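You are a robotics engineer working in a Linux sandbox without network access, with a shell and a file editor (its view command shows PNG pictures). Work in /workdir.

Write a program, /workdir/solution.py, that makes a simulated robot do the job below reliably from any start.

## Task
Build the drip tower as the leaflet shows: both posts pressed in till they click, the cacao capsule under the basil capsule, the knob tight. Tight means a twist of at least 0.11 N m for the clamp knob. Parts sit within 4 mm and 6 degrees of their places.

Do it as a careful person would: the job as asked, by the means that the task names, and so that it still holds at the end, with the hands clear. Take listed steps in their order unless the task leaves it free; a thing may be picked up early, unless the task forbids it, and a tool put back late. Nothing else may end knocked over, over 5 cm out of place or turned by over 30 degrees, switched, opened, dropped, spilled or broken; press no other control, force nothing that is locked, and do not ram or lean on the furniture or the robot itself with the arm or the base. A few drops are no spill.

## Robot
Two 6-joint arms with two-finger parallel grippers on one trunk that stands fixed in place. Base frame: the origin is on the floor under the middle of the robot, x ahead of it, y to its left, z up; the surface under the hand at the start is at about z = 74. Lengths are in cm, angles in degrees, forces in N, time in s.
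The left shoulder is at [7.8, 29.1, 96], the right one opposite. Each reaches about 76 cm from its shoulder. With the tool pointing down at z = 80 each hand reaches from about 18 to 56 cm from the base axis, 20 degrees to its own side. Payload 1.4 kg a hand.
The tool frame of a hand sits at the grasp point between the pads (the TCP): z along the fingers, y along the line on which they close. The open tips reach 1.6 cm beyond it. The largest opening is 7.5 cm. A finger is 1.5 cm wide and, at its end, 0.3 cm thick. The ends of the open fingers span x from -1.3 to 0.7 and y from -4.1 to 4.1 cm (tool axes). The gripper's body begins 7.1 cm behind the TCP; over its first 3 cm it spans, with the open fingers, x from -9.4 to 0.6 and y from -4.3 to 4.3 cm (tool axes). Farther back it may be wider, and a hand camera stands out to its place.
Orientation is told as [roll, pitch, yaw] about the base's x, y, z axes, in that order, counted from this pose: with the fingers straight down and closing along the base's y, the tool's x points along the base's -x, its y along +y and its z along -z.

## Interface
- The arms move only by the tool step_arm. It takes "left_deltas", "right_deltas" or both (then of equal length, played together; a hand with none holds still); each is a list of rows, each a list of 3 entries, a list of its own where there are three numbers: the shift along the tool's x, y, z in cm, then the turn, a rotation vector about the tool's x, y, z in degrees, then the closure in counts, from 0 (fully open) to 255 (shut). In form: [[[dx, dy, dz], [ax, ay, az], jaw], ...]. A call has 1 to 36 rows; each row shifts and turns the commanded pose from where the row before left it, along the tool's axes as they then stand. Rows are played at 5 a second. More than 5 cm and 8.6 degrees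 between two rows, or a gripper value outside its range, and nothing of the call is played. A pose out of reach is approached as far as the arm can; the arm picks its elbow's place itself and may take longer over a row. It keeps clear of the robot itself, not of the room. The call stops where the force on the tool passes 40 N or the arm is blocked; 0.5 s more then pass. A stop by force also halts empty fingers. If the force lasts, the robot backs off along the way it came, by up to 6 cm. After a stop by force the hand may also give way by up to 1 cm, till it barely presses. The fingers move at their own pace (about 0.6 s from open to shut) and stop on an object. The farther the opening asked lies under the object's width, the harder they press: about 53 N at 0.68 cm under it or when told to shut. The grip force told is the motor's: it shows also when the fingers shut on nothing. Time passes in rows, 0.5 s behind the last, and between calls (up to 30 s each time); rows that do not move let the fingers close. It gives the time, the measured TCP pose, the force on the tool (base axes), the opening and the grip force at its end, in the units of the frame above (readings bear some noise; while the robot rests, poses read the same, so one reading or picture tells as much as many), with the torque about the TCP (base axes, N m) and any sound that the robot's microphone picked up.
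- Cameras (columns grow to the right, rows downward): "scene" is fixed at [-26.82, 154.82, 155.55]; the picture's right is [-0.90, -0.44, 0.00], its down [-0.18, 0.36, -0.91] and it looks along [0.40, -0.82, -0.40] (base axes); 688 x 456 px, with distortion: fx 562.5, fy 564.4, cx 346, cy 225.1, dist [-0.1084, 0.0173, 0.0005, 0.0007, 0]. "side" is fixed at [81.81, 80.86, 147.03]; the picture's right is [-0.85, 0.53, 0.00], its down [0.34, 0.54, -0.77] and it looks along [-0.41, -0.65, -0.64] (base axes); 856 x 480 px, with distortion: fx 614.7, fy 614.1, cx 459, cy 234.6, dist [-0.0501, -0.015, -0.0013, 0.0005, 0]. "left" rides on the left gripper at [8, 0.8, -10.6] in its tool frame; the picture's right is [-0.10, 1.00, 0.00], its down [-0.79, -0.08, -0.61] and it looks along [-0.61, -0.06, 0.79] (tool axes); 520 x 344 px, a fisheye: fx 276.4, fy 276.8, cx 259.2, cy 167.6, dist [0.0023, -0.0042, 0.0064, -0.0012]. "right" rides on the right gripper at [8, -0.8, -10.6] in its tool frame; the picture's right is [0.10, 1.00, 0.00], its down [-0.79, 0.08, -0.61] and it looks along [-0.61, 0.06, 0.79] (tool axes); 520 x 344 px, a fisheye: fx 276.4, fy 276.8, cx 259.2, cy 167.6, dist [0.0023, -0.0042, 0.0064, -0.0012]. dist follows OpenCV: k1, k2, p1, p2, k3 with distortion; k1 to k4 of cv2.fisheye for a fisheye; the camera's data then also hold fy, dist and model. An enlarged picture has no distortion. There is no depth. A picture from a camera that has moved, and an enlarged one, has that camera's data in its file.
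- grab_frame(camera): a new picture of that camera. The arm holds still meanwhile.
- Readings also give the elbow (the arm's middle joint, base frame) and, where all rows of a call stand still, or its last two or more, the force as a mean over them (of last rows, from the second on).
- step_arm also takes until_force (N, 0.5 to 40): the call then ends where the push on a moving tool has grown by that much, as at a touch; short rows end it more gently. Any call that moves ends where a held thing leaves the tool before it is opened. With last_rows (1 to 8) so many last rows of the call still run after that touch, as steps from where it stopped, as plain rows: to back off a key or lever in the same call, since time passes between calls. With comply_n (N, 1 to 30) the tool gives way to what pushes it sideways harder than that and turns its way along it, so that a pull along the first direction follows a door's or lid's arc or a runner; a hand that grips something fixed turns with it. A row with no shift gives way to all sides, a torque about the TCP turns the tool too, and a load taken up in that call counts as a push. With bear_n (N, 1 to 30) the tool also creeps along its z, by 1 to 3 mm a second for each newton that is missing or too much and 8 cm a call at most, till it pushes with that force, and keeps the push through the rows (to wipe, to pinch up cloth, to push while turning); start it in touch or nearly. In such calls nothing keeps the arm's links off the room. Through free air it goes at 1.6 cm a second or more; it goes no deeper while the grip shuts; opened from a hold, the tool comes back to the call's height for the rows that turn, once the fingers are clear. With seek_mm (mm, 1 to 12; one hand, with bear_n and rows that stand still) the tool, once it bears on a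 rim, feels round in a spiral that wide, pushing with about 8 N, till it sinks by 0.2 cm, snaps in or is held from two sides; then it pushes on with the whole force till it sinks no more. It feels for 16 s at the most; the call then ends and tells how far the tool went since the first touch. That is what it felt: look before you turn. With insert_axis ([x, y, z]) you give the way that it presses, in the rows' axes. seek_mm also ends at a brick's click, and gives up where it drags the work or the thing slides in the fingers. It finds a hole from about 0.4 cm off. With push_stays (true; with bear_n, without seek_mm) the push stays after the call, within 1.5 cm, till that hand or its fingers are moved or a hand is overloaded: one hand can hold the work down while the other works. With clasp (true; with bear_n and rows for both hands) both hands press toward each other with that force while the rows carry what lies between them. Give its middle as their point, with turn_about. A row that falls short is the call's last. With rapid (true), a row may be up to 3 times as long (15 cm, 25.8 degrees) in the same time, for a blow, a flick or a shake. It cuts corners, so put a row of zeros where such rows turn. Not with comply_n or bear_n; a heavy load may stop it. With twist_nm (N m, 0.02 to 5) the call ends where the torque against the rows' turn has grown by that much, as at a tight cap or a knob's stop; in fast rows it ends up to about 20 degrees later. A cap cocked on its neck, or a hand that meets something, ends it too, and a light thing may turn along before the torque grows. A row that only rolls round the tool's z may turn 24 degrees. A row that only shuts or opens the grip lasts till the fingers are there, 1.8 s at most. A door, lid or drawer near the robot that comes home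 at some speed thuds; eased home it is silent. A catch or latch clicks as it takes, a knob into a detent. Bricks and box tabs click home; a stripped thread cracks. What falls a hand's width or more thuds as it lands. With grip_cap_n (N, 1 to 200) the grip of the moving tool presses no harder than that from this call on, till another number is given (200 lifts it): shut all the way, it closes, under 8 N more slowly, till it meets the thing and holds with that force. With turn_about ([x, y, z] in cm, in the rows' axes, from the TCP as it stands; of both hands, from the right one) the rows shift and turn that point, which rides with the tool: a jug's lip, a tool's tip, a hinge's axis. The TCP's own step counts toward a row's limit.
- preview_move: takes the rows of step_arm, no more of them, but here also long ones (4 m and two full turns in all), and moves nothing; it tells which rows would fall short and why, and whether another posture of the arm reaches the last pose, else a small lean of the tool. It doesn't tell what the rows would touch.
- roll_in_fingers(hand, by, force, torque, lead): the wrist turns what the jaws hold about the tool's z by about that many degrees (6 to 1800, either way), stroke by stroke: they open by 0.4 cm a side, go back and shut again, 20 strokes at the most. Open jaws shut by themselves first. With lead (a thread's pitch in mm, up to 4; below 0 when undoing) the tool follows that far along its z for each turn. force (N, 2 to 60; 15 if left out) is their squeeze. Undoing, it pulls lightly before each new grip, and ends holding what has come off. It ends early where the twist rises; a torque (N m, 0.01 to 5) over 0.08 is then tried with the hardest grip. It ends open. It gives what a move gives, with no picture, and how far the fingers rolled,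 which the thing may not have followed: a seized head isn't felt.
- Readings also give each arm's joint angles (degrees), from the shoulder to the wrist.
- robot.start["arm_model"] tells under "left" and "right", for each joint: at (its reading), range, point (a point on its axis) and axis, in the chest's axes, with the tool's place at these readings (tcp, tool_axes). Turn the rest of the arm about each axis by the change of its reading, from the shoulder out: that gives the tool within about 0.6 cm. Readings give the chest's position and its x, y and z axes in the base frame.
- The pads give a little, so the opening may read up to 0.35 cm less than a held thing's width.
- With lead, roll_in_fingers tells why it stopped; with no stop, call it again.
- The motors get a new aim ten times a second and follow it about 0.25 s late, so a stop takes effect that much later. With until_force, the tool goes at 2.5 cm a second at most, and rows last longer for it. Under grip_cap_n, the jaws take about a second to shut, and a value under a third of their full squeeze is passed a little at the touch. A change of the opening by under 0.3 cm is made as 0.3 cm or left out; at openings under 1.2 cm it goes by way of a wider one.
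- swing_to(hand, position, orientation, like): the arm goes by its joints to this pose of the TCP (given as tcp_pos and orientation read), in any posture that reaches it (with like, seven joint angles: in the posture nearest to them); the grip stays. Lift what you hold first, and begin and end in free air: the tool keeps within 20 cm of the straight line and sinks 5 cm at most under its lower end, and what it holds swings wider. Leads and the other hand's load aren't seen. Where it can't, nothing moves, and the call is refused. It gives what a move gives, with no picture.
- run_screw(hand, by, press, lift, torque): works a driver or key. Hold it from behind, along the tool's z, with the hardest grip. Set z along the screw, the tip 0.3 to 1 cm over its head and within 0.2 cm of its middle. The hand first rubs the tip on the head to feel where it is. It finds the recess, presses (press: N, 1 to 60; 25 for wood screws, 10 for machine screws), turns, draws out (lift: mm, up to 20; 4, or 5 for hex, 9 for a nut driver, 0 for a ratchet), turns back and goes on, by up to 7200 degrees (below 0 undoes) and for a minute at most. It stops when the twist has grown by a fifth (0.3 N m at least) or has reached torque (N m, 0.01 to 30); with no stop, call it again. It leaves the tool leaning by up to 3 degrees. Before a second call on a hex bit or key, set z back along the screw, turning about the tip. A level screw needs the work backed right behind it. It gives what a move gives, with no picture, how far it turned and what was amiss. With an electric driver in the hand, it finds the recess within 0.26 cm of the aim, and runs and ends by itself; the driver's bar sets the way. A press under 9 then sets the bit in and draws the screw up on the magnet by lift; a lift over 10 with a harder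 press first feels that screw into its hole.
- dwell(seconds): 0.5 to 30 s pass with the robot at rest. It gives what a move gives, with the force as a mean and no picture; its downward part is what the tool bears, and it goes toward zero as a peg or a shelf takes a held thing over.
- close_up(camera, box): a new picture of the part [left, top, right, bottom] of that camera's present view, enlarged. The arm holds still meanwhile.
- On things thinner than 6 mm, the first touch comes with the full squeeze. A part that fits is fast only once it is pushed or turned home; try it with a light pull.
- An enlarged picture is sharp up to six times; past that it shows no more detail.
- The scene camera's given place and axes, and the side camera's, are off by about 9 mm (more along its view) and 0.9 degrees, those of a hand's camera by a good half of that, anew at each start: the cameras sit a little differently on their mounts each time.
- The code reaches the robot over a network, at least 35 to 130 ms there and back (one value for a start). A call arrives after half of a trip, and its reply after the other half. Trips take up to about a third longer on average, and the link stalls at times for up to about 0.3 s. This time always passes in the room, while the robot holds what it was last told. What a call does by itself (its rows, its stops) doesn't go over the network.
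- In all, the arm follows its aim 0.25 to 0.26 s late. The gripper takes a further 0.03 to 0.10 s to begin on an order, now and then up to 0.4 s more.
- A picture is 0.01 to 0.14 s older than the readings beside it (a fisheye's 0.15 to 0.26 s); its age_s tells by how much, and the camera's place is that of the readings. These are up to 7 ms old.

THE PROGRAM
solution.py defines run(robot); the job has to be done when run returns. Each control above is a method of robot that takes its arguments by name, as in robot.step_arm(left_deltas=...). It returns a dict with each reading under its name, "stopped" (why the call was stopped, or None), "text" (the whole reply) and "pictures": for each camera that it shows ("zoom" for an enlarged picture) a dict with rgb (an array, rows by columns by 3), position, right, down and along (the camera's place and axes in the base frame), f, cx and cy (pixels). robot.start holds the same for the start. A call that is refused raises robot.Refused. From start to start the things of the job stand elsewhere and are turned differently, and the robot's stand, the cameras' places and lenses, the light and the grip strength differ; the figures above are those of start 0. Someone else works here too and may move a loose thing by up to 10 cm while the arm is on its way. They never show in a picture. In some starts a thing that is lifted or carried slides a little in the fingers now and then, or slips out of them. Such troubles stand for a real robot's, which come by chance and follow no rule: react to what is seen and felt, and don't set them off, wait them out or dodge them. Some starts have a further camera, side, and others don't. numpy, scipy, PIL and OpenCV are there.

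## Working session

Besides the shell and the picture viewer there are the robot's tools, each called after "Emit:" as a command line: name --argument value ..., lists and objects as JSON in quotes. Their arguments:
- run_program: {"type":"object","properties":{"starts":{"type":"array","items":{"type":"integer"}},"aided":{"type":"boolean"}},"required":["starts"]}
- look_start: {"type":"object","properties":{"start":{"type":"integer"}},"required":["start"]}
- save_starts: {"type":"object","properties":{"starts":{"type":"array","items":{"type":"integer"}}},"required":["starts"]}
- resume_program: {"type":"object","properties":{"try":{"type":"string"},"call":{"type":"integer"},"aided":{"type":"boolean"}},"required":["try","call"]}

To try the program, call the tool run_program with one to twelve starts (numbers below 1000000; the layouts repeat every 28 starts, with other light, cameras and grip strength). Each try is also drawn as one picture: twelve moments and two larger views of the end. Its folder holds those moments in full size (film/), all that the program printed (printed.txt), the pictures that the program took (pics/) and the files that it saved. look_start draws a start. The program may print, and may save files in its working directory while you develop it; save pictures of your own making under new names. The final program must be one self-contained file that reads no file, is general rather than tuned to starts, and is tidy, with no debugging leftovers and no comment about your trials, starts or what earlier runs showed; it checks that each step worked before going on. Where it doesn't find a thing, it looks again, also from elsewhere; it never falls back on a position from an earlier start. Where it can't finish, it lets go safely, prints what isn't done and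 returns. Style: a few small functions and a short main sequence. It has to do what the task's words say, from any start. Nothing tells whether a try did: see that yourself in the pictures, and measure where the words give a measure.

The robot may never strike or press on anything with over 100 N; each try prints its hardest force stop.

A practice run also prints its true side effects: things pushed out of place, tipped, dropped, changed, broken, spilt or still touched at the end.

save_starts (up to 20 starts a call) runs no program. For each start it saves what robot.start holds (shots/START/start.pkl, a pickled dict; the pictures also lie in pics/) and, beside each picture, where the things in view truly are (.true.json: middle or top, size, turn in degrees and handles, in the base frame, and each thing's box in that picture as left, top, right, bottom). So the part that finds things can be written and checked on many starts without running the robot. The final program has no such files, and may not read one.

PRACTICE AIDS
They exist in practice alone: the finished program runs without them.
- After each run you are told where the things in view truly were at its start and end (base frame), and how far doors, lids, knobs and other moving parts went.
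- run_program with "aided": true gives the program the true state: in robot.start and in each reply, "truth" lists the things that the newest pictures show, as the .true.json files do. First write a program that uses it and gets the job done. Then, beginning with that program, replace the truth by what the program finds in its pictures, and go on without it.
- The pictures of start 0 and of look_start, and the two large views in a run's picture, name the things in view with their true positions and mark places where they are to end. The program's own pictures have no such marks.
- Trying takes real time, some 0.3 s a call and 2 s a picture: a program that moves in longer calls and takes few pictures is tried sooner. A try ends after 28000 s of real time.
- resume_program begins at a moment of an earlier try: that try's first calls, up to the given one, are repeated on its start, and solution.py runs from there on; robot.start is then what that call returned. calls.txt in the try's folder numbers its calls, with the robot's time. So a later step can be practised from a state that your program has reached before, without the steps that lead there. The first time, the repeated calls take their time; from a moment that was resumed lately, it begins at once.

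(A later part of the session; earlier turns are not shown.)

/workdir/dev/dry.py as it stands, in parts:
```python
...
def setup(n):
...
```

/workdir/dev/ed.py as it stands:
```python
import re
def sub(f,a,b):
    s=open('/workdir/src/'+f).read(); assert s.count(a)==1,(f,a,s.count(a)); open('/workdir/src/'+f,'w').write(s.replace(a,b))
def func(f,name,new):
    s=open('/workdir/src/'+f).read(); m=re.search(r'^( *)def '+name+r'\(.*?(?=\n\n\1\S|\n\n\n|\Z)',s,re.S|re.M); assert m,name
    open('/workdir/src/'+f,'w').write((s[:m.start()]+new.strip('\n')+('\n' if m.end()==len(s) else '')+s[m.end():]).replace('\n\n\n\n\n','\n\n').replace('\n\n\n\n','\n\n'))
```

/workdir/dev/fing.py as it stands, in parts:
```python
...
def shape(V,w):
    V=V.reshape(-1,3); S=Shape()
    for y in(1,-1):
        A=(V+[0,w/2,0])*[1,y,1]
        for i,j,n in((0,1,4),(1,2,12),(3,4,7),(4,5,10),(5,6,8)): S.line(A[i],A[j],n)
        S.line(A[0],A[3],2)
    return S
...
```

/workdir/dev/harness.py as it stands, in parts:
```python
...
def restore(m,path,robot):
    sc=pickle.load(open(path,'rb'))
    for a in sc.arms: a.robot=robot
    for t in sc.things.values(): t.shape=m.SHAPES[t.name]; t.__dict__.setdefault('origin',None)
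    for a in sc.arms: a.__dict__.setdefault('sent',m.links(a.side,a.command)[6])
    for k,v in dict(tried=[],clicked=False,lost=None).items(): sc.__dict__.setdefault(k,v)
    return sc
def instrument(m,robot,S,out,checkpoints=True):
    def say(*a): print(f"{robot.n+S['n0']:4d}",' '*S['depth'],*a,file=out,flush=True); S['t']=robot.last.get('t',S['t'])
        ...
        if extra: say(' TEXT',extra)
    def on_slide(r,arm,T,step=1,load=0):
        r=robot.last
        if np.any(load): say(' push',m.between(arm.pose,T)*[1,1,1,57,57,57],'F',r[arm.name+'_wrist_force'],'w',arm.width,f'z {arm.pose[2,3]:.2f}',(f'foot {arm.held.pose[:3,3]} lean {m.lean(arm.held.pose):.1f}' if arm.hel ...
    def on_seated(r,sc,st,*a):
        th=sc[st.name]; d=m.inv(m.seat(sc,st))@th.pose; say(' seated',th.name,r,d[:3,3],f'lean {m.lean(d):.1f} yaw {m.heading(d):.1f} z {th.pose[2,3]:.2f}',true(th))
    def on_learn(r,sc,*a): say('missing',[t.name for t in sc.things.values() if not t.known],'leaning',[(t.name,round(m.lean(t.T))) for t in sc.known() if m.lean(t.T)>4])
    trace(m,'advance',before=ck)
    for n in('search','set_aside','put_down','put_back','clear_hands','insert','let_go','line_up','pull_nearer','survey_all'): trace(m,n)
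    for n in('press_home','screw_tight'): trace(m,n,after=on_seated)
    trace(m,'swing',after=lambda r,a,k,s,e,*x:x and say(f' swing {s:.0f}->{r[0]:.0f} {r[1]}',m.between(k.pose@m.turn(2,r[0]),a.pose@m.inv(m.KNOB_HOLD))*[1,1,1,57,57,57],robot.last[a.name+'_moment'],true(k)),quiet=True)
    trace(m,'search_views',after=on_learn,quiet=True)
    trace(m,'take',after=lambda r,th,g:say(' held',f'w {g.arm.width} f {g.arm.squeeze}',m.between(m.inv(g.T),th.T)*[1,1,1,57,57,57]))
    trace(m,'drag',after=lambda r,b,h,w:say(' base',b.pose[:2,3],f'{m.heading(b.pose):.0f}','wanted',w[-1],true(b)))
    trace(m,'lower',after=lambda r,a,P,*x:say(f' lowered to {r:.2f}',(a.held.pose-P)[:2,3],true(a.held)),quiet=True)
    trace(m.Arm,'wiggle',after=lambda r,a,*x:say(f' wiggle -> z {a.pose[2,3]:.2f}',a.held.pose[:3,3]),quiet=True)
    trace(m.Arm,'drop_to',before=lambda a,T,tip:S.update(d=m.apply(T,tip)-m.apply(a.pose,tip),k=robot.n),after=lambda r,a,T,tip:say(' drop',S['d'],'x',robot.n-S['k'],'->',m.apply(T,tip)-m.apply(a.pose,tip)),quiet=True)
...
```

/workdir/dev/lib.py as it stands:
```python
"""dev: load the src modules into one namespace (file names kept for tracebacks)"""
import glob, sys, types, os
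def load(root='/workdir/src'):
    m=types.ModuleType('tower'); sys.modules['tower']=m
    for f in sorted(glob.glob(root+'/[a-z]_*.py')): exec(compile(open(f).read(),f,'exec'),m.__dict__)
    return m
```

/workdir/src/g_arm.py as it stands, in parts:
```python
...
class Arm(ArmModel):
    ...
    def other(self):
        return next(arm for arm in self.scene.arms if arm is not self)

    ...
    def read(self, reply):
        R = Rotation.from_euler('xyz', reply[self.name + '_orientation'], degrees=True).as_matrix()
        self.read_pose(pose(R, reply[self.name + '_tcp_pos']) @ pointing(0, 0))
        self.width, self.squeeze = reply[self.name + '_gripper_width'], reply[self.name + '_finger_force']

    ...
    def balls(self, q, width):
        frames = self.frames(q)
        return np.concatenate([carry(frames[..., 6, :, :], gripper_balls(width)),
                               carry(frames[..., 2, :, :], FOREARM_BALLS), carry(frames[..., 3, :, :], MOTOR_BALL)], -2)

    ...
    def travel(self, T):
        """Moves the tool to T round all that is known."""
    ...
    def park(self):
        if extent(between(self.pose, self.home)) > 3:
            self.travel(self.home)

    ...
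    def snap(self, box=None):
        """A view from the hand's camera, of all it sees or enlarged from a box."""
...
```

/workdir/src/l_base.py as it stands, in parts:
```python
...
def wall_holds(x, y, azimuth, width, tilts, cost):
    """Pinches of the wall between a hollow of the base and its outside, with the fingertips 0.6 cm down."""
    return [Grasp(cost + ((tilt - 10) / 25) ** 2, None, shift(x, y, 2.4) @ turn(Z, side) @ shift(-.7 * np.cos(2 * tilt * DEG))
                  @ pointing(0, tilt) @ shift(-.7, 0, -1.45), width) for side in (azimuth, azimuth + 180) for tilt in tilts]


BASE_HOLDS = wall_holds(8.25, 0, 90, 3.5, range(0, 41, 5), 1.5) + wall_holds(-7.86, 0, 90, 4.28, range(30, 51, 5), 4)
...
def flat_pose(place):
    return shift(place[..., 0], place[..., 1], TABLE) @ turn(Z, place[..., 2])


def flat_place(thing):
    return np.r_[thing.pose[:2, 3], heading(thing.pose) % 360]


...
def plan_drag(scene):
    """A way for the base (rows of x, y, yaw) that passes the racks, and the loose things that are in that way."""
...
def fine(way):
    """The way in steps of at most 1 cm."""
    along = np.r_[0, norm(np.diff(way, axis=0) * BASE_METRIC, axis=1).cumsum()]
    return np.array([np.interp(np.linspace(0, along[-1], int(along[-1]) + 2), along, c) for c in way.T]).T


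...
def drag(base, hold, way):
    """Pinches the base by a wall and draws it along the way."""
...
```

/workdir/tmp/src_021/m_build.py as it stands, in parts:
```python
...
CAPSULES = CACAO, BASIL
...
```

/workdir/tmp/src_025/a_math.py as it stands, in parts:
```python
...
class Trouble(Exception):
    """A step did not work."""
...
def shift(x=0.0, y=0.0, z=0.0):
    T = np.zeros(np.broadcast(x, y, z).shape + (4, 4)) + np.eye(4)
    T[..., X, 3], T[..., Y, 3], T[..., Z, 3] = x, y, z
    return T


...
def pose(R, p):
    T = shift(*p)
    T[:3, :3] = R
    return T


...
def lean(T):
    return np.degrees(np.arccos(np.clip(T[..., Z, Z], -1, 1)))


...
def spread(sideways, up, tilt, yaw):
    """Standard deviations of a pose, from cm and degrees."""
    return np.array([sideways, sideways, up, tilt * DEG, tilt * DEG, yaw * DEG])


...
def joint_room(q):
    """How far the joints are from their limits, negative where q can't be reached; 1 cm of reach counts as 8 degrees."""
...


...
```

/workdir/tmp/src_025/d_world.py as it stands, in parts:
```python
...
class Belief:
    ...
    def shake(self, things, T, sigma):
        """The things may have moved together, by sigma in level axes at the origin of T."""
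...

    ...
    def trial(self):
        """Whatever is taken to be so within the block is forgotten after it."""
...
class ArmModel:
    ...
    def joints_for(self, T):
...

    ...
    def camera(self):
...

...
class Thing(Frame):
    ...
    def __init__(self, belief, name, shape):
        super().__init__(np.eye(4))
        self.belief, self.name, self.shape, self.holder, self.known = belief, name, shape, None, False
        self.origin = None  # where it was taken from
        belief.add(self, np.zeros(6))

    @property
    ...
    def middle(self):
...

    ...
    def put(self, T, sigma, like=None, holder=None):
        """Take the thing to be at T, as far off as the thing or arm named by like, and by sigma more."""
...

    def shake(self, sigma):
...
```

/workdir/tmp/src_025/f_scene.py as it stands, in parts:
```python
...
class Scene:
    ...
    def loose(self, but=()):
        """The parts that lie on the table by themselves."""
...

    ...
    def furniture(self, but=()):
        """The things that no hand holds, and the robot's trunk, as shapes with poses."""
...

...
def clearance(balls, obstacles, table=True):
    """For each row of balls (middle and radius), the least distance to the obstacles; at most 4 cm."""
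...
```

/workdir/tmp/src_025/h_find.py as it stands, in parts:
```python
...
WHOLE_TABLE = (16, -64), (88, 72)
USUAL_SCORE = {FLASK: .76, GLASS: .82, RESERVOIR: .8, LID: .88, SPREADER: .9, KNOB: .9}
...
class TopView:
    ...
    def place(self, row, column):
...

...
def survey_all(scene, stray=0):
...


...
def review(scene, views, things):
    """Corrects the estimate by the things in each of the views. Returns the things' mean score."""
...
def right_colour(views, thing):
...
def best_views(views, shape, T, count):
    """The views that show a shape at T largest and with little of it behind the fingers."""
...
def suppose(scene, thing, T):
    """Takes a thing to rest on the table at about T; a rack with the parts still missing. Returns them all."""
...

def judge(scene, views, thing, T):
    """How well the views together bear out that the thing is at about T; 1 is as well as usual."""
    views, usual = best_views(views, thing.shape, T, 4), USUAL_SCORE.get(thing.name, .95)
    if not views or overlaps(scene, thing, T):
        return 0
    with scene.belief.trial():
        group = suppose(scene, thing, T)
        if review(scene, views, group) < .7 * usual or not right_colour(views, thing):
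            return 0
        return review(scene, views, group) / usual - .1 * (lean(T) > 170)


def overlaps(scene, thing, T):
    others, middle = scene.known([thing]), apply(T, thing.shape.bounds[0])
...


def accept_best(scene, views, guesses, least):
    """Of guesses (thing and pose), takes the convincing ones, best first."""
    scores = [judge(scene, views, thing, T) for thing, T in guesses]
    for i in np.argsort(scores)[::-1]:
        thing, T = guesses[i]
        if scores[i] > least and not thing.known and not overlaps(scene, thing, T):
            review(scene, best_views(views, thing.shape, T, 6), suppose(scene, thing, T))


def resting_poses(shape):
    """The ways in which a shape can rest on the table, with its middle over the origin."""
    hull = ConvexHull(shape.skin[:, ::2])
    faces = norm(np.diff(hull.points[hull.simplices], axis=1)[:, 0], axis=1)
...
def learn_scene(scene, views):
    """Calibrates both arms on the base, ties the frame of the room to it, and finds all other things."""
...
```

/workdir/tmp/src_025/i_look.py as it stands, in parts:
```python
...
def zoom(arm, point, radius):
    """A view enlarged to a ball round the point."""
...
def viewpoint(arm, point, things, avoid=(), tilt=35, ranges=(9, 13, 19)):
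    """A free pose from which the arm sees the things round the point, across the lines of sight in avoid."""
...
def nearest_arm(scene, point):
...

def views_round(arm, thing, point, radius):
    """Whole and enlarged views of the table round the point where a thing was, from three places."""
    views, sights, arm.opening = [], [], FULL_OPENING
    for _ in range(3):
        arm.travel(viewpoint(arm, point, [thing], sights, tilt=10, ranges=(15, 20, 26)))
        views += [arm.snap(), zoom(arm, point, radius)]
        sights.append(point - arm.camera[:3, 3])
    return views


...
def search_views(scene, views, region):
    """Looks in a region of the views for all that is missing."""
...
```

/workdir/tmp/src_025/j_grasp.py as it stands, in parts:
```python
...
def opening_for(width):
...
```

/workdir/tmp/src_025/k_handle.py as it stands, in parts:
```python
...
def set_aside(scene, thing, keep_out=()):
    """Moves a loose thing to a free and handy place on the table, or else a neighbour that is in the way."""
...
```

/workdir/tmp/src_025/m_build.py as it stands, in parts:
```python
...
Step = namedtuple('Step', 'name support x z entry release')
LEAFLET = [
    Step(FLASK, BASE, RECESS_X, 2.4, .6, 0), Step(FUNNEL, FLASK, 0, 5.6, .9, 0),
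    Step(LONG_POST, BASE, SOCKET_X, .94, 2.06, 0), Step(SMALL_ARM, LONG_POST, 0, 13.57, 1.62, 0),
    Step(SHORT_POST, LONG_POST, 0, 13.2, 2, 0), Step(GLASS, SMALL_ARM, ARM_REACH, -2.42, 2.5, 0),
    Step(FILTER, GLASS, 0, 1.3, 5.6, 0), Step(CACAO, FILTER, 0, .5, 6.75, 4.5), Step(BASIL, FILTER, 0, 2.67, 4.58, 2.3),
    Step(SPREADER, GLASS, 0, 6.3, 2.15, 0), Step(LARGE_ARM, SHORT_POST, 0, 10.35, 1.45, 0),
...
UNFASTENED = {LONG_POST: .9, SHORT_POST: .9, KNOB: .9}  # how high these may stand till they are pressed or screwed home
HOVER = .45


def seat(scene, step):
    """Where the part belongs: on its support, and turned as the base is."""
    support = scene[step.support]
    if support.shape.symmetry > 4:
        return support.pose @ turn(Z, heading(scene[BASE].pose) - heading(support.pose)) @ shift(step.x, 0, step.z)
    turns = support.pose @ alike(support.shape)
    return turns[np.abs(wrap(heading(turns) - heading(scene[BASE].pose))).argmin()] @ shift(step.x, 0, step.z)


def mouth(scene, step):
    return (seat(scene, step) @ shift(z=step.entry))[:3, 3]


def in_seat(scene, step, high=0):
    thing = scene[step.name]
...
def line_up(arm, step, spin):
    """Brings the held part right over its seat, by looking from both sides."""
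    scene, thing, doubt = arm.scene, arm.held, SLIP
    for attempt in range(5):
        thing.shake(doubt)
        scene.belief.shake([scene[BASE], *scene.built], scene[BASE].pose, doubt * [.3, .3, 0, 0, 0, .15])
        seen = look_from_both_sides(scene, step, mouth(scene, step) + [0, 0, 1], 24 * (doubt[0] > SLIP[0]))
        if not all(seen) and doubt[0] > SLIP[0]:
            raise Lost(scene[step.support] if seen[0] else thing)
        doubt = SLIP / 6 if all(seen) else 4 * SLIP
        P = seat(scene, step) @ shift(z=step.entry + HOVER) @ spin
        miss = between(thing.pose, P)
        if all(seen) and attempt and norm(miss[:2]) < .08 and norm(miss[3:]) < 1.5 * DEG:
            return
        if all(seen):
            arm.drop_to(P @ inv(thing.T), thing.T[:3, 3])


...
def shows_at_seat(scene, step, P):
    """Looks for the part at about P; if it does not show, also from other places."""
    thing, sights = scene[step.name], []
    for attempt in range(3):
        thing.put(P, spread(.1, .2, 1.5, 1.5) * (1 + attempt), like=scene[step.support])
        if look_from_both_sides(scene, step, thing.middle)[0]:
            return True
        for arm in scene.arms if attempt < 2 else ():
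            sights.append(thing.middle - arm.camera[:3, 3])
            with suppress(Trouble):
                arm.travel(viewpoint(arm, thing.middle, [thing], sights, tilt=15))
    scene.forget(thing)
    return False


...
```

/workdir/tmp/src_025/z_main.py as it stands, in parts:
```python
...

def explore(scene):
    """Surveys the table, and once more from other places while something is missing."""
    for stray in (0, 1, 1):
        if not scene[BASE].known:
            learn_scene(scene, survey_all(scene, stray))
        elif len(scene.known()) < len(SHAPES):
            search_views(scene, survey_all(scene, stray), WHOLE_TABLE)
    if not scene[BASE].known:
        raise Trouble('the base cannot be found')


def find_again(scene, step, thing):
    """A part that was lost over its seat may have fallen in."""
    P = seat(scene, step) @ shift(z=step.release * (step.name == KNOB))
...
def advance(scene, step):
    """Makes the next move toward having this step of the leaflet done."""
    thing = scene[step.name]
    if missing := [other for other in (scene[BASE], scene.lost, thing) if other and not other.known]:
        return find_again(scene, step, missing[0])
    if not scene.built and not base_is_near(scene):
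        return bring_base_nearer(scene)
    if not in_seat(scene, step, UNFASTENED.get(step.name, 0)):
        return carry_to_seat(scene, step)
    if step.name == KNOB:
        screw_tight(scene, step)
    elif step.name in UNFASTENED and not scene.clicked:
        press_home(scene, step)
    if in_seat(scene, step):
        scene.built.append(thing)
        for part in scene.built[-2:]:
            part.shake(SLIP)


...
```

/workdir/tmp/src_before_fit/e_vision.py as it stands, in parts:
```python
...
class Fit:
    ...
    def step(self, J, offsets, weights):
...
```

```bash
cd /workdir/dev; export OMP_NUM_THREADS=1 OPENBLAS_NUM_THREADS=1; cat > t35.py <<'E'
from dry import *
import harness as H
for src in ('ideal','025_start63','023_start35','022_start7'):
    if src=='ideal': sc=setup(7)
    else:
        f=sorted(glob.glob(f'../runs/{src}/ck_*'),key=lambda f:int(f.split('/')[-1].split('_')[1]))[2]
        sc=H.restore(m,f,None)
    b=sc[BASE]; print(src,flat_place(b))
    a=sc.arms[0]
    for t in (40,45,50,55,60,65):
        h=wall_holds(-7.86,0,90,4.28,[t],0)
        for g in h:
            T=b.pose@g.T; q=a.joints_for(np.array([T@shift(z=-5),shift(z=1.2)@T,T]))
            if np.isfinite(q).any():
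                gap=[clearance(a.balls(x,6),sc.furniture([b])) if np.isfinite(x).all() else np.nan for x in q]
                print(' ',t,T[:3,3],joint_room(q),q[2],np.array(gap))
E
python t35.py
```

```text
ideal [ 70.7   6.  272. ]
  40 [69.91 13.84 77.96] [ 14.57 -99.   -99.  ] [nan nan nan nan nan nan] [1.92  nan  nan]
  45 [69.9  13.84 77.92] [32.31  7.6   8.13] [ 16.59  75.69  36.54  23.4  103.08  13.38] [0.68 2.9  2.36]
  50 [69.89 13.84 77.87] [48.93 21.35 21.63] [ 17.01  70.09  51.02   9.56 104.49  12.48] [-0.46  2.73  2.37]
  55 [69.88 13.84 77.81] [60.49 33.96 33.95] [ 17.41  67.22  60.56  -2.1  105.84  11.42] [-1.19  2.47  1.27]
  60 [69.87 13.84 77.73] [63.77 45.19 44.85] [ 17.8   65.83  67.67 -12.88 107.1   10.2 ] [-1.33  1.14 -0.06]
  65 [69.86 13.84 77.65] [58.7  54.18 52.45] [ 18.17  65.55  73.08 -23.13 108.25   8.82] [-1.36 -0.19 -1.39]
025_start63 [ 71.42   5.97 271.72]
  40 [70.67 13.81 77.96] [ 12.48 -99.   -99.  ] [nan nan nan nan nan nan] [2.09  nan  nan]
  45 [70.66 13.81 77.92] [30.29  5.24  5.73] [ 16.19  78.26  32.88  24.89 102.67  16.88] [0.85 3.11 2.34]
  50 [70.65 13.81 77.87] [46.93 19.05 19.29] [ 16.59  71.9   48.93  10.24 104.06  16.03] [-0.29  2.94  2.34]
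  55 [70.64 13.81 77.81] [59.45 31.67 31.62] [ 16.98  68.81  58.9   -1.64 105.38  15.02] [-0.96  2.45  1.25]
  60 [70.63 13.81 77.73] [62.52 42.9  42.52] [ 17.36  67.3   66.22 -12.52 106.62  13.85] [-1.1   1.12 -0.08]
  65 [70.62 13.81 77.65] [58.77 52.52 51.05] [ 17.73  66.95  71.75 -22.81 107.75  12.53] [-1.13 -0.21 -1.41]
023_start35 [ 71.3    5.71 271.82]
  40 [70.54 13.55 77.96] [ 12.9 -99.  -99. ] [nan nan nan nan nan nan] [ 2. nan nan]
  45 [70.52 13.55 77.92] [30.79  5.62  6.1 ] [ 16.22  77.96  33.5   24.69 102.82  17.03] [0.77 3.04 2.35]
  50 [70.51 13.55 77.87] [47.48 19.51 19.75] [ 16.62  71.7   49.35  10.15 104.22  16.17] [-0.37  2.87  2.35]
  55 [70.51 13.55 77.81] [59.75 32.18 32.13] [ 17.02  68.63  59.27  -1.7  105.56  15.14] [-1.06  2.46  1.26]
  60 [70.5  13.55 77.73] [62.65 43.44 43.04] [ 17.41  67.14  66.55 -12.56 106.81  13.96] [-1.2   1.12 -0.08]
  65 [70.48 13.55 77.65] [58.76 52.93 51.19] [ 17.78  66.81  72.06 -22.84 107.96  12.62] [-1.24 -0.21 -1.41]
022_start7 [ 71.43   6.16 271.83]
  40 [70.66 14.   77.96] [ 11.91 -99.   -99.  ] [nan nan nan nan nan nan] [2.06  nan  nan]
  45 [70.65 14.   77.92] [29.46  4.74  5.19] [ 16.15  78.65  31.95  25.38 102.61  16.94] [0.83 3.1  2.36]
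  50 [70.64 14.   77.87] [45.92 18.27 18.48] [ 16.56  72.2   48.18  10.63 104.    16.08] [-0.32  2.93  2.36]
  55 [70.63 14.   77.81] [58.83 30.72 30.64] [ 16.95  69.09  58.19  -1.28 105.33  15.06] [-1.01  2.47  1.27]
  60 [70.63 14.   77.73] [62.25 41.81 41.4 ] [ 17.34  67.58  65.52 -12.16 106.58  13.89] [-1.15  1.14 -0.06]
  65 [70.61 14.   77.65] [59.07 51.32 50.52] [ 17.7   67.24  71.05 -22.45 107.72  12.56] [-1.18 -0.19 -1.39]
```

```bash
cd /workdir/dev; export OMP_NUM_THREADS=1 OPENBLAS_NUM_THREADS=1; python - <<'E'
from ed import *
func('l_base.py','plan_stroke','''
def plan_stroke(scene, way, without=()):
    """The hold by which the base can follow most of the way, and that part of the way."""
    plans, way, obstacles = [], fine(way), scene.furniture([scene[BASE], *without])
    for arm, hold in itertools.product(scene.arms, BASE_HOLDS):
        tools = flat_pose(way) @ hold.T
        q = arm.joints_for(np.array([tools[0] @ shift(z=-5), shift(z=1.2) @ tools[0], *tools]))
        usable = np.minimum.accumulate(joint_room(q) > np.arange(len(q)).clip(3, 10))
        if usable[2]:
            usable[usable] = clearance(arm.balls(q[usable], opening_for(hold.width)), obstacles) > 1
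            count = np.minimum.accumulate(usable).sum() - 2
            if count >= min(4, len(way)):
                plans.append((min(count, 25) / (hold.cost + 10 / joint_room(q[2])), hold._replace(arm=arm), way[:count]))
    return max(plans, key=lambda plan: plan[0], default=[0])[1:]
''')
func('l_base.py','bring_base_nearer','''
def bring_base_nearer(scene):
    """One move toward having the base in place: a stroke, or a thing out of its way or the hand's."""
    way, blockers = plan_drag(scene)
    swept = [(SHAPES[BASE], T) for T in flat_pose(way[::-2])]
    if not blockers:
        if plan := plan_stroke(scene, way):
            return drag(scene[BASE], *plan)
        blockers = [thing for thing in scene.loose() if plan_stroke(scene, way, [thing])] or scene.loose()
        swept.append((SHAPES[BASE], shift(-20) @ scene[BASE].pose))
        return set_aside(scene, min(blockers, key=lambda thing: norm(thing.middle - scene[BASE].middle)), swept)
    set_aside(scene, min(blockers, key=lambda thing: thing.middle[X]), swept)
''')
E
(python dry.py 7 > ../tmp/d1.txt 2>&1 &  python dry.py 10 > ../tmp/d2.txt 2>&1; wait); cat ../tmp/d1.txt ../tmp/d2.txt | sed -E 's/flask:[lr][0-9]+\([0-9]+\) funne.*needl:[lr][0-9]+\([0-9]+\)$/.../'
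```

```text
7 16s basil:r10(1) >(34,-20) small:l10(5) >(45,43) filte:r35(2) >(40,-44) drag:l50w4.28x40 ...
10 17s flask:l15(1) >(34,16) drag:r45w5.08x11 drag:l35w3.5x13 drag:l30w2.8x23 ...
```

```bash
cd /workdir/dev; W=150 ./lg 025_start20 575 800 | grep -v " push " | head -60; cat t31.py | head -40
```

```text
 576 look right post:.88/105 base:.98/16 post:.73/16 arm:.79/47
 583 TEXT ['heard: snap']
 583 let_go right 2.70
 588 look right post:.85/106 base:.97/18 post:.99/17 arm:.82/58
 588 seated short post None [.09 -.06 .02] lean 1.0 yaw 91.3 z 88.14 
 589 advance infusion glass
 589 take infusion glass left tilt35 cost1.9
 593 look left glas:.89/113 rack:.99/16
 596 look left glas:.90/113 rack:.99/17
 603 look left glas:.89/96 rack:.99/18
 603 held w 5.14 f 21.3 [-.02 -.04 . -.59 .22 .]
 603 insert left infusion glass
 604 !! Stopped stopped in row 6 (left hand): the held thing left the tool; the commanded pose is now the measured one
 604 clear_hands
 605 let_go left .00
 609 advance infusion glass
 609 search infusion glass
 621 missing ['infusion glass'] leaning [('rum reservoir', 88), ('small ring arm', 4)]
 621 survey_all
 684 missing ['infusion glass'] leaning [('rum reservoir', 88), ('small ring arm', 4)]
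 684 !! Trouble the infusion glass cannot be found
 684 clear_hands
 686 advance infusion glass
 686 search infusion glass
 698 missing ['infusion glass'] leaning [('rum reservoir', 88), ('small ring arm', 4)]
 698 survey_all
 771 missing [] leaning [('infusion glass', 25), ('rum reservoir', 88), ('small ring arm', 4)]
 771 advance infusion glass
 771 take infusion glass left tilt30 cost3.3
 774 look left glas:.23/113
 775 look left glas:.34/113 rack:.98/10
 775 !! Lost the infusion glass is not where it was
 775 clear_hands
 777 advance infusion glass
 777 search infusion glass
 789 missing ['infusion glass'] leaning [('rum reservoir', 88), ('small ring arm', 4)]
 789 survey_all
from off import *
sc,ALL=pickle.load(open('/workdir/tmp/sunk.pkl','rb'))
for t in sc.things.values(): t.shape=SHAPES[t.name]
g=sc[GLASS]; print('last',g.middle); ims=[]
for views in (ALL[0],ALL[2]):
    best=[]
    for x in np.arange(62,74,2):
      for y in np.arange(22,32,2):
        for z in(0,-1.2,-2.4):
          with sc.belief.trial():
            g.put(shift(x,y,74+z),spread(1,.6,4,0)); v=views[3]
            with v: f=sc.fit(v.arm,v.picture,g); best.append((f.score*(f.count>40),v.arm.camera@f.T))
    best.sort(key=lambda b:-b[0]); print([(round(s,2),T[:3,3].round(1),round(lean(T))) for s,T in best[:4]])
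    g.put(best[0][1],spread(.5,.5,4,0))
    for v in views[3:]+views:
        with v: f=sc.watch(v.arm,v.picture,[g])[g]; print(round(f.score,2),f.count,g.pose[:3,3],round(lean(g.pose),1)); g.shake(spread(.1,.03,1,0))
        if v.picture.fisheye is None and len(ims)%3!=9: ims.append(overlay(sc,v,1,[g]))
sheet(ims[2:5]+ims[7:],3)
```

```bash
cd /workdir/dev; export OMP_NUM_THREADS=1 OPENBLAS_NUM_THREADS=1; python - <<'E'
from ed import *
func('l_base.py','bring_base_nearer','''
def bring_base_nearer(scene):
    """One move toward having the base in place: a thing out of its way, a stroke, or a thing out of the hand's way."""
    base, (way, blockers) = scene[BASE], plan_drag(scene)
    swept = [(base.shape, T) for T in flat_pose(way[::-2])]
    if blockers:
        return set_aside(scene, min(blockers, key=lambda thing: thing.middle[X]), swept)
    if plan := plan_stroke(scene, way):
        return drag(base, *plan)
    nearest = min(scene.loose(), key=lambda thing: (not plan_stroke(scene, way, [thing]), norm(thing.middle - base.middle)))
    set_aside(scene, nearest, swept + [(base.shape, shift(-20) @ base.pose)])
''')
# B
sub('m_build.py',"Step(CACAO, FILTER, 0, .5, 6.75, 4.5), Step(BASIL, FILTER, 0, 2.67, 4.58, 2.3),","Step(CACAO, FILTER, 0, .44, 6.8, 4.55), Step(BASIL, FILTER, 0, 2.58, 4.67, 2.4),")
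sub('m_build.py','''HOVER = .45
''','''HOVER = .45
SUPPORTS = {step.name: step.support for step in LEAFLET}
ROUND_PLAY, POST_PLAY, ARM_PLAY = spread(.05, .02, .25, 0), spread(.02, .02, .3, .5), spread(.03, .03, 1, 1.5)
PLAYS = {BASE: spread(.05, 0, 0, .3), LONG_POST: POST_PLAY, SHORT_POST: POST_PLAY, SMALL_ARM: ARM_PLAY, LARGE_ARM: ARM_PLAY}


def stack(name):
    """The part and all that bears it, down to the base."""
    return [name] + (stack(SUPPORTS[name]) if name in SUPPORTS else [])


def jostle(scene, names, much=1):
    """Each of these parts of the tower may have shifted in its seat, along with all that it bears."""
    for name in names:
        load = [part for part in (scene[BASE], *scene.built) if name in stack(part.name)]
        scene.belief.shake(load, scene[name].pose, much * PLAYS.get(name, ROUND_PLAY))
''')
sub('m_build.py','''    scene, thing, doubt = arm.scene, arm.held, SLIP
    for attempt in range(5):
        thing.shake(doubt)
        scene.belief.shake([scene[BASE], *scene.built], scene[BASE].pose, doubt * [.3, .3, 0, 0, 0, .15])
''','''    scene, thing, doubt = arm.scene, arm.held, SLIP
    jostle(scene, stack(step.support))
    for attempt in range(5):
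        thing.shake(doubt)
        jostle(scene, [BASE], doubt[0] / SLIP[0])
''')
sub('m_build.py','''    thing, sights = scene[step.name], []
    for attempt in range(3):
        thing.put(P, spread(.1, .2, 1.5, 1.5) * (1 + attempt), like=scene[step.support])
''','''    thing, sights, doubt = scene[step.name], [], spread(.1, .2, 1.5, 1.5) / (1 + (step.name in CAPSULES))
    jostle(scene, stack(step.support))
    for attempt in range(3):
        thing.put(P, doubt * (1 + attempt), like=scene[step.support])
''')
sub('z_main.py','''        scene.built.append(thing)
        for part in scene.built[-2:]:
            part.shake(SLIP)
''','''        scene.built.append(thing)
        if thing.shape.symmetry > 4:
            thing.put(seat(scene, step), ROUND_PLAY, like=scene[step.support])
''')
# C
sub('d_world.py','''        self.origin = None  # where it was taken from
''','''        self.origin = None    # where it was taken from
        self.hunch = 0, None  # while it is missing: the best score that it has got, and at which pose
''')
func('h_find.py','judge','''
def judge(scene, views, thing, T):
    """How well the views together bear out that the thing is at about T; 1 is as well as usual."""
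    views, usual = best_views(views, thing.shape, T, 4), USUAL_SCORE.get(thing.name, .95)
    if not views or overlaps(scene, thing, T):
        return 0
    with scene.belief.trial():
        group = suppose(scene, thing, T)
        score = review(scene, views, group) / usual
        if score > .7:
            score = review(scene, views, group) / usual
        return score * right_colour(views, thing) - .1 * (lean(T) > 170)
''')
func('h_find.py','accept_best','''
def accept_best(scene, views, guesses, least):
    """Of guesses (thing and pose), takes the convincing ones, best first. The next best are kept as hunches."""
    scores = [judge(scene, views, thing, T) for thing, T in guesses]
    for i in np.argsort(scores)[::-1]:
        thing, T = guesses[i]
        if not thing.known and scores[i] > min(thing.hunch[0], least) and not overlaps(scene, thing, T):
            thing.hunch = scores[i], T
            if scores[i] > least:
                review(scene, best_views(views, thing.shape, T, 6), suppose(scene, thing, T))
                thing.hunch = 0, None
''')
func('i_look.py','views_round','''
def views_round(arm, thing, point):
    """Whole and enlarged views of the table round the point where a thing was, from three places."""
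    views, sights, arm.opening = [], [], FULL_OPENING
    arm.other.park()
    for _ in range(3):
        arm.travel(viewpoint(arm, point, [thing], sights, tilt=10, ranges=(15, 20, 26)))
        views += [arm.snap(), zoom(arm, point, 12), zoom(arm, point, 6)]
        sights.append(point - arm.camera[:3, 3])
    return views
''')
func('i_look.py','search','''
def search_round(scene, thing, guesses=()):
    """Looks closely round the thing's last place. Guesses that other views have led to need to convince less."""
    point = np.r_[thing.middle[:2], TABLE + 2]
    with suppress(Trouble):
        views = views_round(nearest_arm(scene, point), thing, point)
        search_views(scene, views, (point[:2] - 15, point[:2] + 15))
        accept_best(scene, views, guesses, .74)


def search(scene, thing):
    """Finds a thing: round its last place, then all over the table, and each time also where it has seemed to be."""
    for wide in (False, True):
        if wide and not thing.known:
            search_views(scene, survey_all(scene, stray=1), WHOLE_TABLE)
        elif not wide and thing.middle[X] > 15:
            search_round(scene, thing)
        if not thing.known and thing.hunch[0] > .55:
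            thing.T, thing.hunch = thing.hunch[1], (0, None)
            search_round(scene, thing, [(thing, thing.T)])
    if not thing.known:
        raise Trouble(f'the {thing.name} cannot be found')
''')
func('z_main.py','explore','''
def explore(scene):
    """Surveys the table, and searches for what has not shown."""
    for stray in (0, 1, 1):
        if not scene[BASE].known:
            learn_scene(scene, survey_all(scene, stray))
    if not scene[BASE].known:
        raise Trouble('the base cannot be found')
    for thing in sorted(scene.things.values(), key=lambda thing: thing.name not in RACKED):
        with suppress(Trouble):
            if not thing.known:
                search(scene, thing)
''')
s=open('harness.py').read()
s=s.replace("t.__dict__.setdefault('origin',None)","t.__dict__.setdefault('origin',None); t.__dict__.setdefault('hunch',(0,None))")
s=s.replace("'pull_nearer','survey_all')","'pull_nearer','survey_all','search_round')")
s=s.replace("say('missing',[t.name for t in sc.things.values() if not t.known]","say('missing',[(t.name,round(t.hunch[0],2),t.hunch[0] and t.hunch[1][:3,3].round()) for t in sc.things.values() if not t.known]")
open('harness.py','w').write(s)
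E
cat t6.py; cat t32.py
```

```text
from off import *
for run in sys.argv[1:]:
    sc,whole,enl,tr=load_views('../runs/'+run); t=time.time()
    J=m.judge; log=[]
    def jj(scene,views,thing,T):
        s=J(scene,views,thing,T); log.append((thing.name,s,T)); return s
    m.judge=jj
    learn_scene(sc,whole+enl); G=tpose(tr[BASE])@inv(sc[BASE].T); m.judge=J
    out=[]
    for n,th in sc.things.items():
        if not th.known: out.append(n+':MISS'); continue
        L=[(s,norm(apply(T,th.shape.bounds[0])-th.middle)<1 and T[:3,2]@th.T[:3,2]>.9 and (th.shape.symmetry>1 or T[:3,0]@th.T[:3,0]>.9)) for k,s,T in log if k==n]
        if L: out.append(f"{n.split()[-1][:3]} {max([s for s,g in L if g]+[0])*100:.0f}/{max([s for s,g in L if not g]+[0])*100:.0f}")
        if n in RACKED: continue
        e=norm((apply(G,th.middle)-tr[n]['centre'])[:2])
        if e>.45 or tr[n]['tilt']>3 or lean(th.T)>3: out.append(f"[{n}:{e:.2f} lean {lean(th.T):.0f}/{tr[n]['tilt']}]")
    print(run,f'{time.time()-t:.0f}s',*out,round(review(sc,enl,sc.known()),3))
"""t32.py RUN name : why a thing is (not) found in the first survey; unaided runs, truth from argv x y"""
from off import *
def first_views(run):
    R=rec.Replay('../runs/'+run); sc=Scene(); [Arm(R,sc,n) for n in('left','right')]
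    return sc,survey_all(sc,0)
if __name__=='__main__':
  sc,views=first_views(sys.argv[1]); name=sys.argv[2]; xy=np.array(sys.argv[3:5],float)
  J=m.judge
  def jj(scene,vs,thing,T):
    s=J(scene,vs,thing,T)
    if thing.name==name and norm(T[:2,3]-xy)<4:
        b=best_views(vs,thing.shape,T,4)
        with scene.belief.trial():
            g=suppose(scene,thing,T); r=review(scene,b,g); patch=TINTS[name][0] if name in TINTS else None
            t=np.array([tints(v.picture, v.picture.pixels(apply(inv(v.camera), apply(thing.pose,patch)))) - v.arm.grey for v in b]) if name in TINTS else 0
            print('judge',T[:3,3],round(lean(T)),round(s,2),'review',round(r,2),'colour',right_colour(b,thing),np.median(t,1).round(2).tolist() if name in TINTS else '','overlap',overlaps(scene,thing,T))
            if lean(T)<3: sheet([overlay(scene,v,1,[thing]) for v in b],2)
    return s
  m.judge=jj; learn_scene(sc,views); print(sc[name].known,sc[name].pose[:3,3])
```

```bash
cd /workdir/dev; export OMP_NUM_THREADS=1 OPENBLAS_NUM_THREADS=1; (python dry.py 7 > ../tmp/d1.txt 2>&1 &  python t6.py 011_start13 012_start14 > ../tmp/d2.txt 2>&1; wait); cut -c1-330 ../tmp/d1.txt ../tmp/d2.txt
```

```text
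7 16s basil:r10(1) >(34,-20) small:l10(5) >(45,43) filte:r35(2) >(40,-44) drag:l50w4.28x40 flask:r20(1) funne:l20(1) long:r45(3) small:l25(2) short:r35(3) glass:l45(3) filte:r25(2) cacao:r20(2) basil:r20(2) sprea:l25(2) large:r30(3) knob:r35(2) reser:l30(2) lid:l35(3) needl:r40(4)
011_start13 68s fla 113/47 gla 92/53 res 98/69 [rum reservoir:0.10 lean 95/96] fil 99/45 cap 99/49 cap 102/0 spr 85/81 lid 101/76 kno 99/58 arm 95/69 arm 95/68 rac 94/53 rac 91/51 0.858
012_start14 69s fla 104/68 gla 95/73 res 85/66 [rum reservoir:0.45 lean 16/27] fil 98/46 cap 102/43 [cacao capsule:0.45 lean 0/0] cap 102/0 drip spreader:MISS lid 92/75 kno 100/55 arm 98/60 arm 91/68 rac 93/48 rac 94/54 0.862
```

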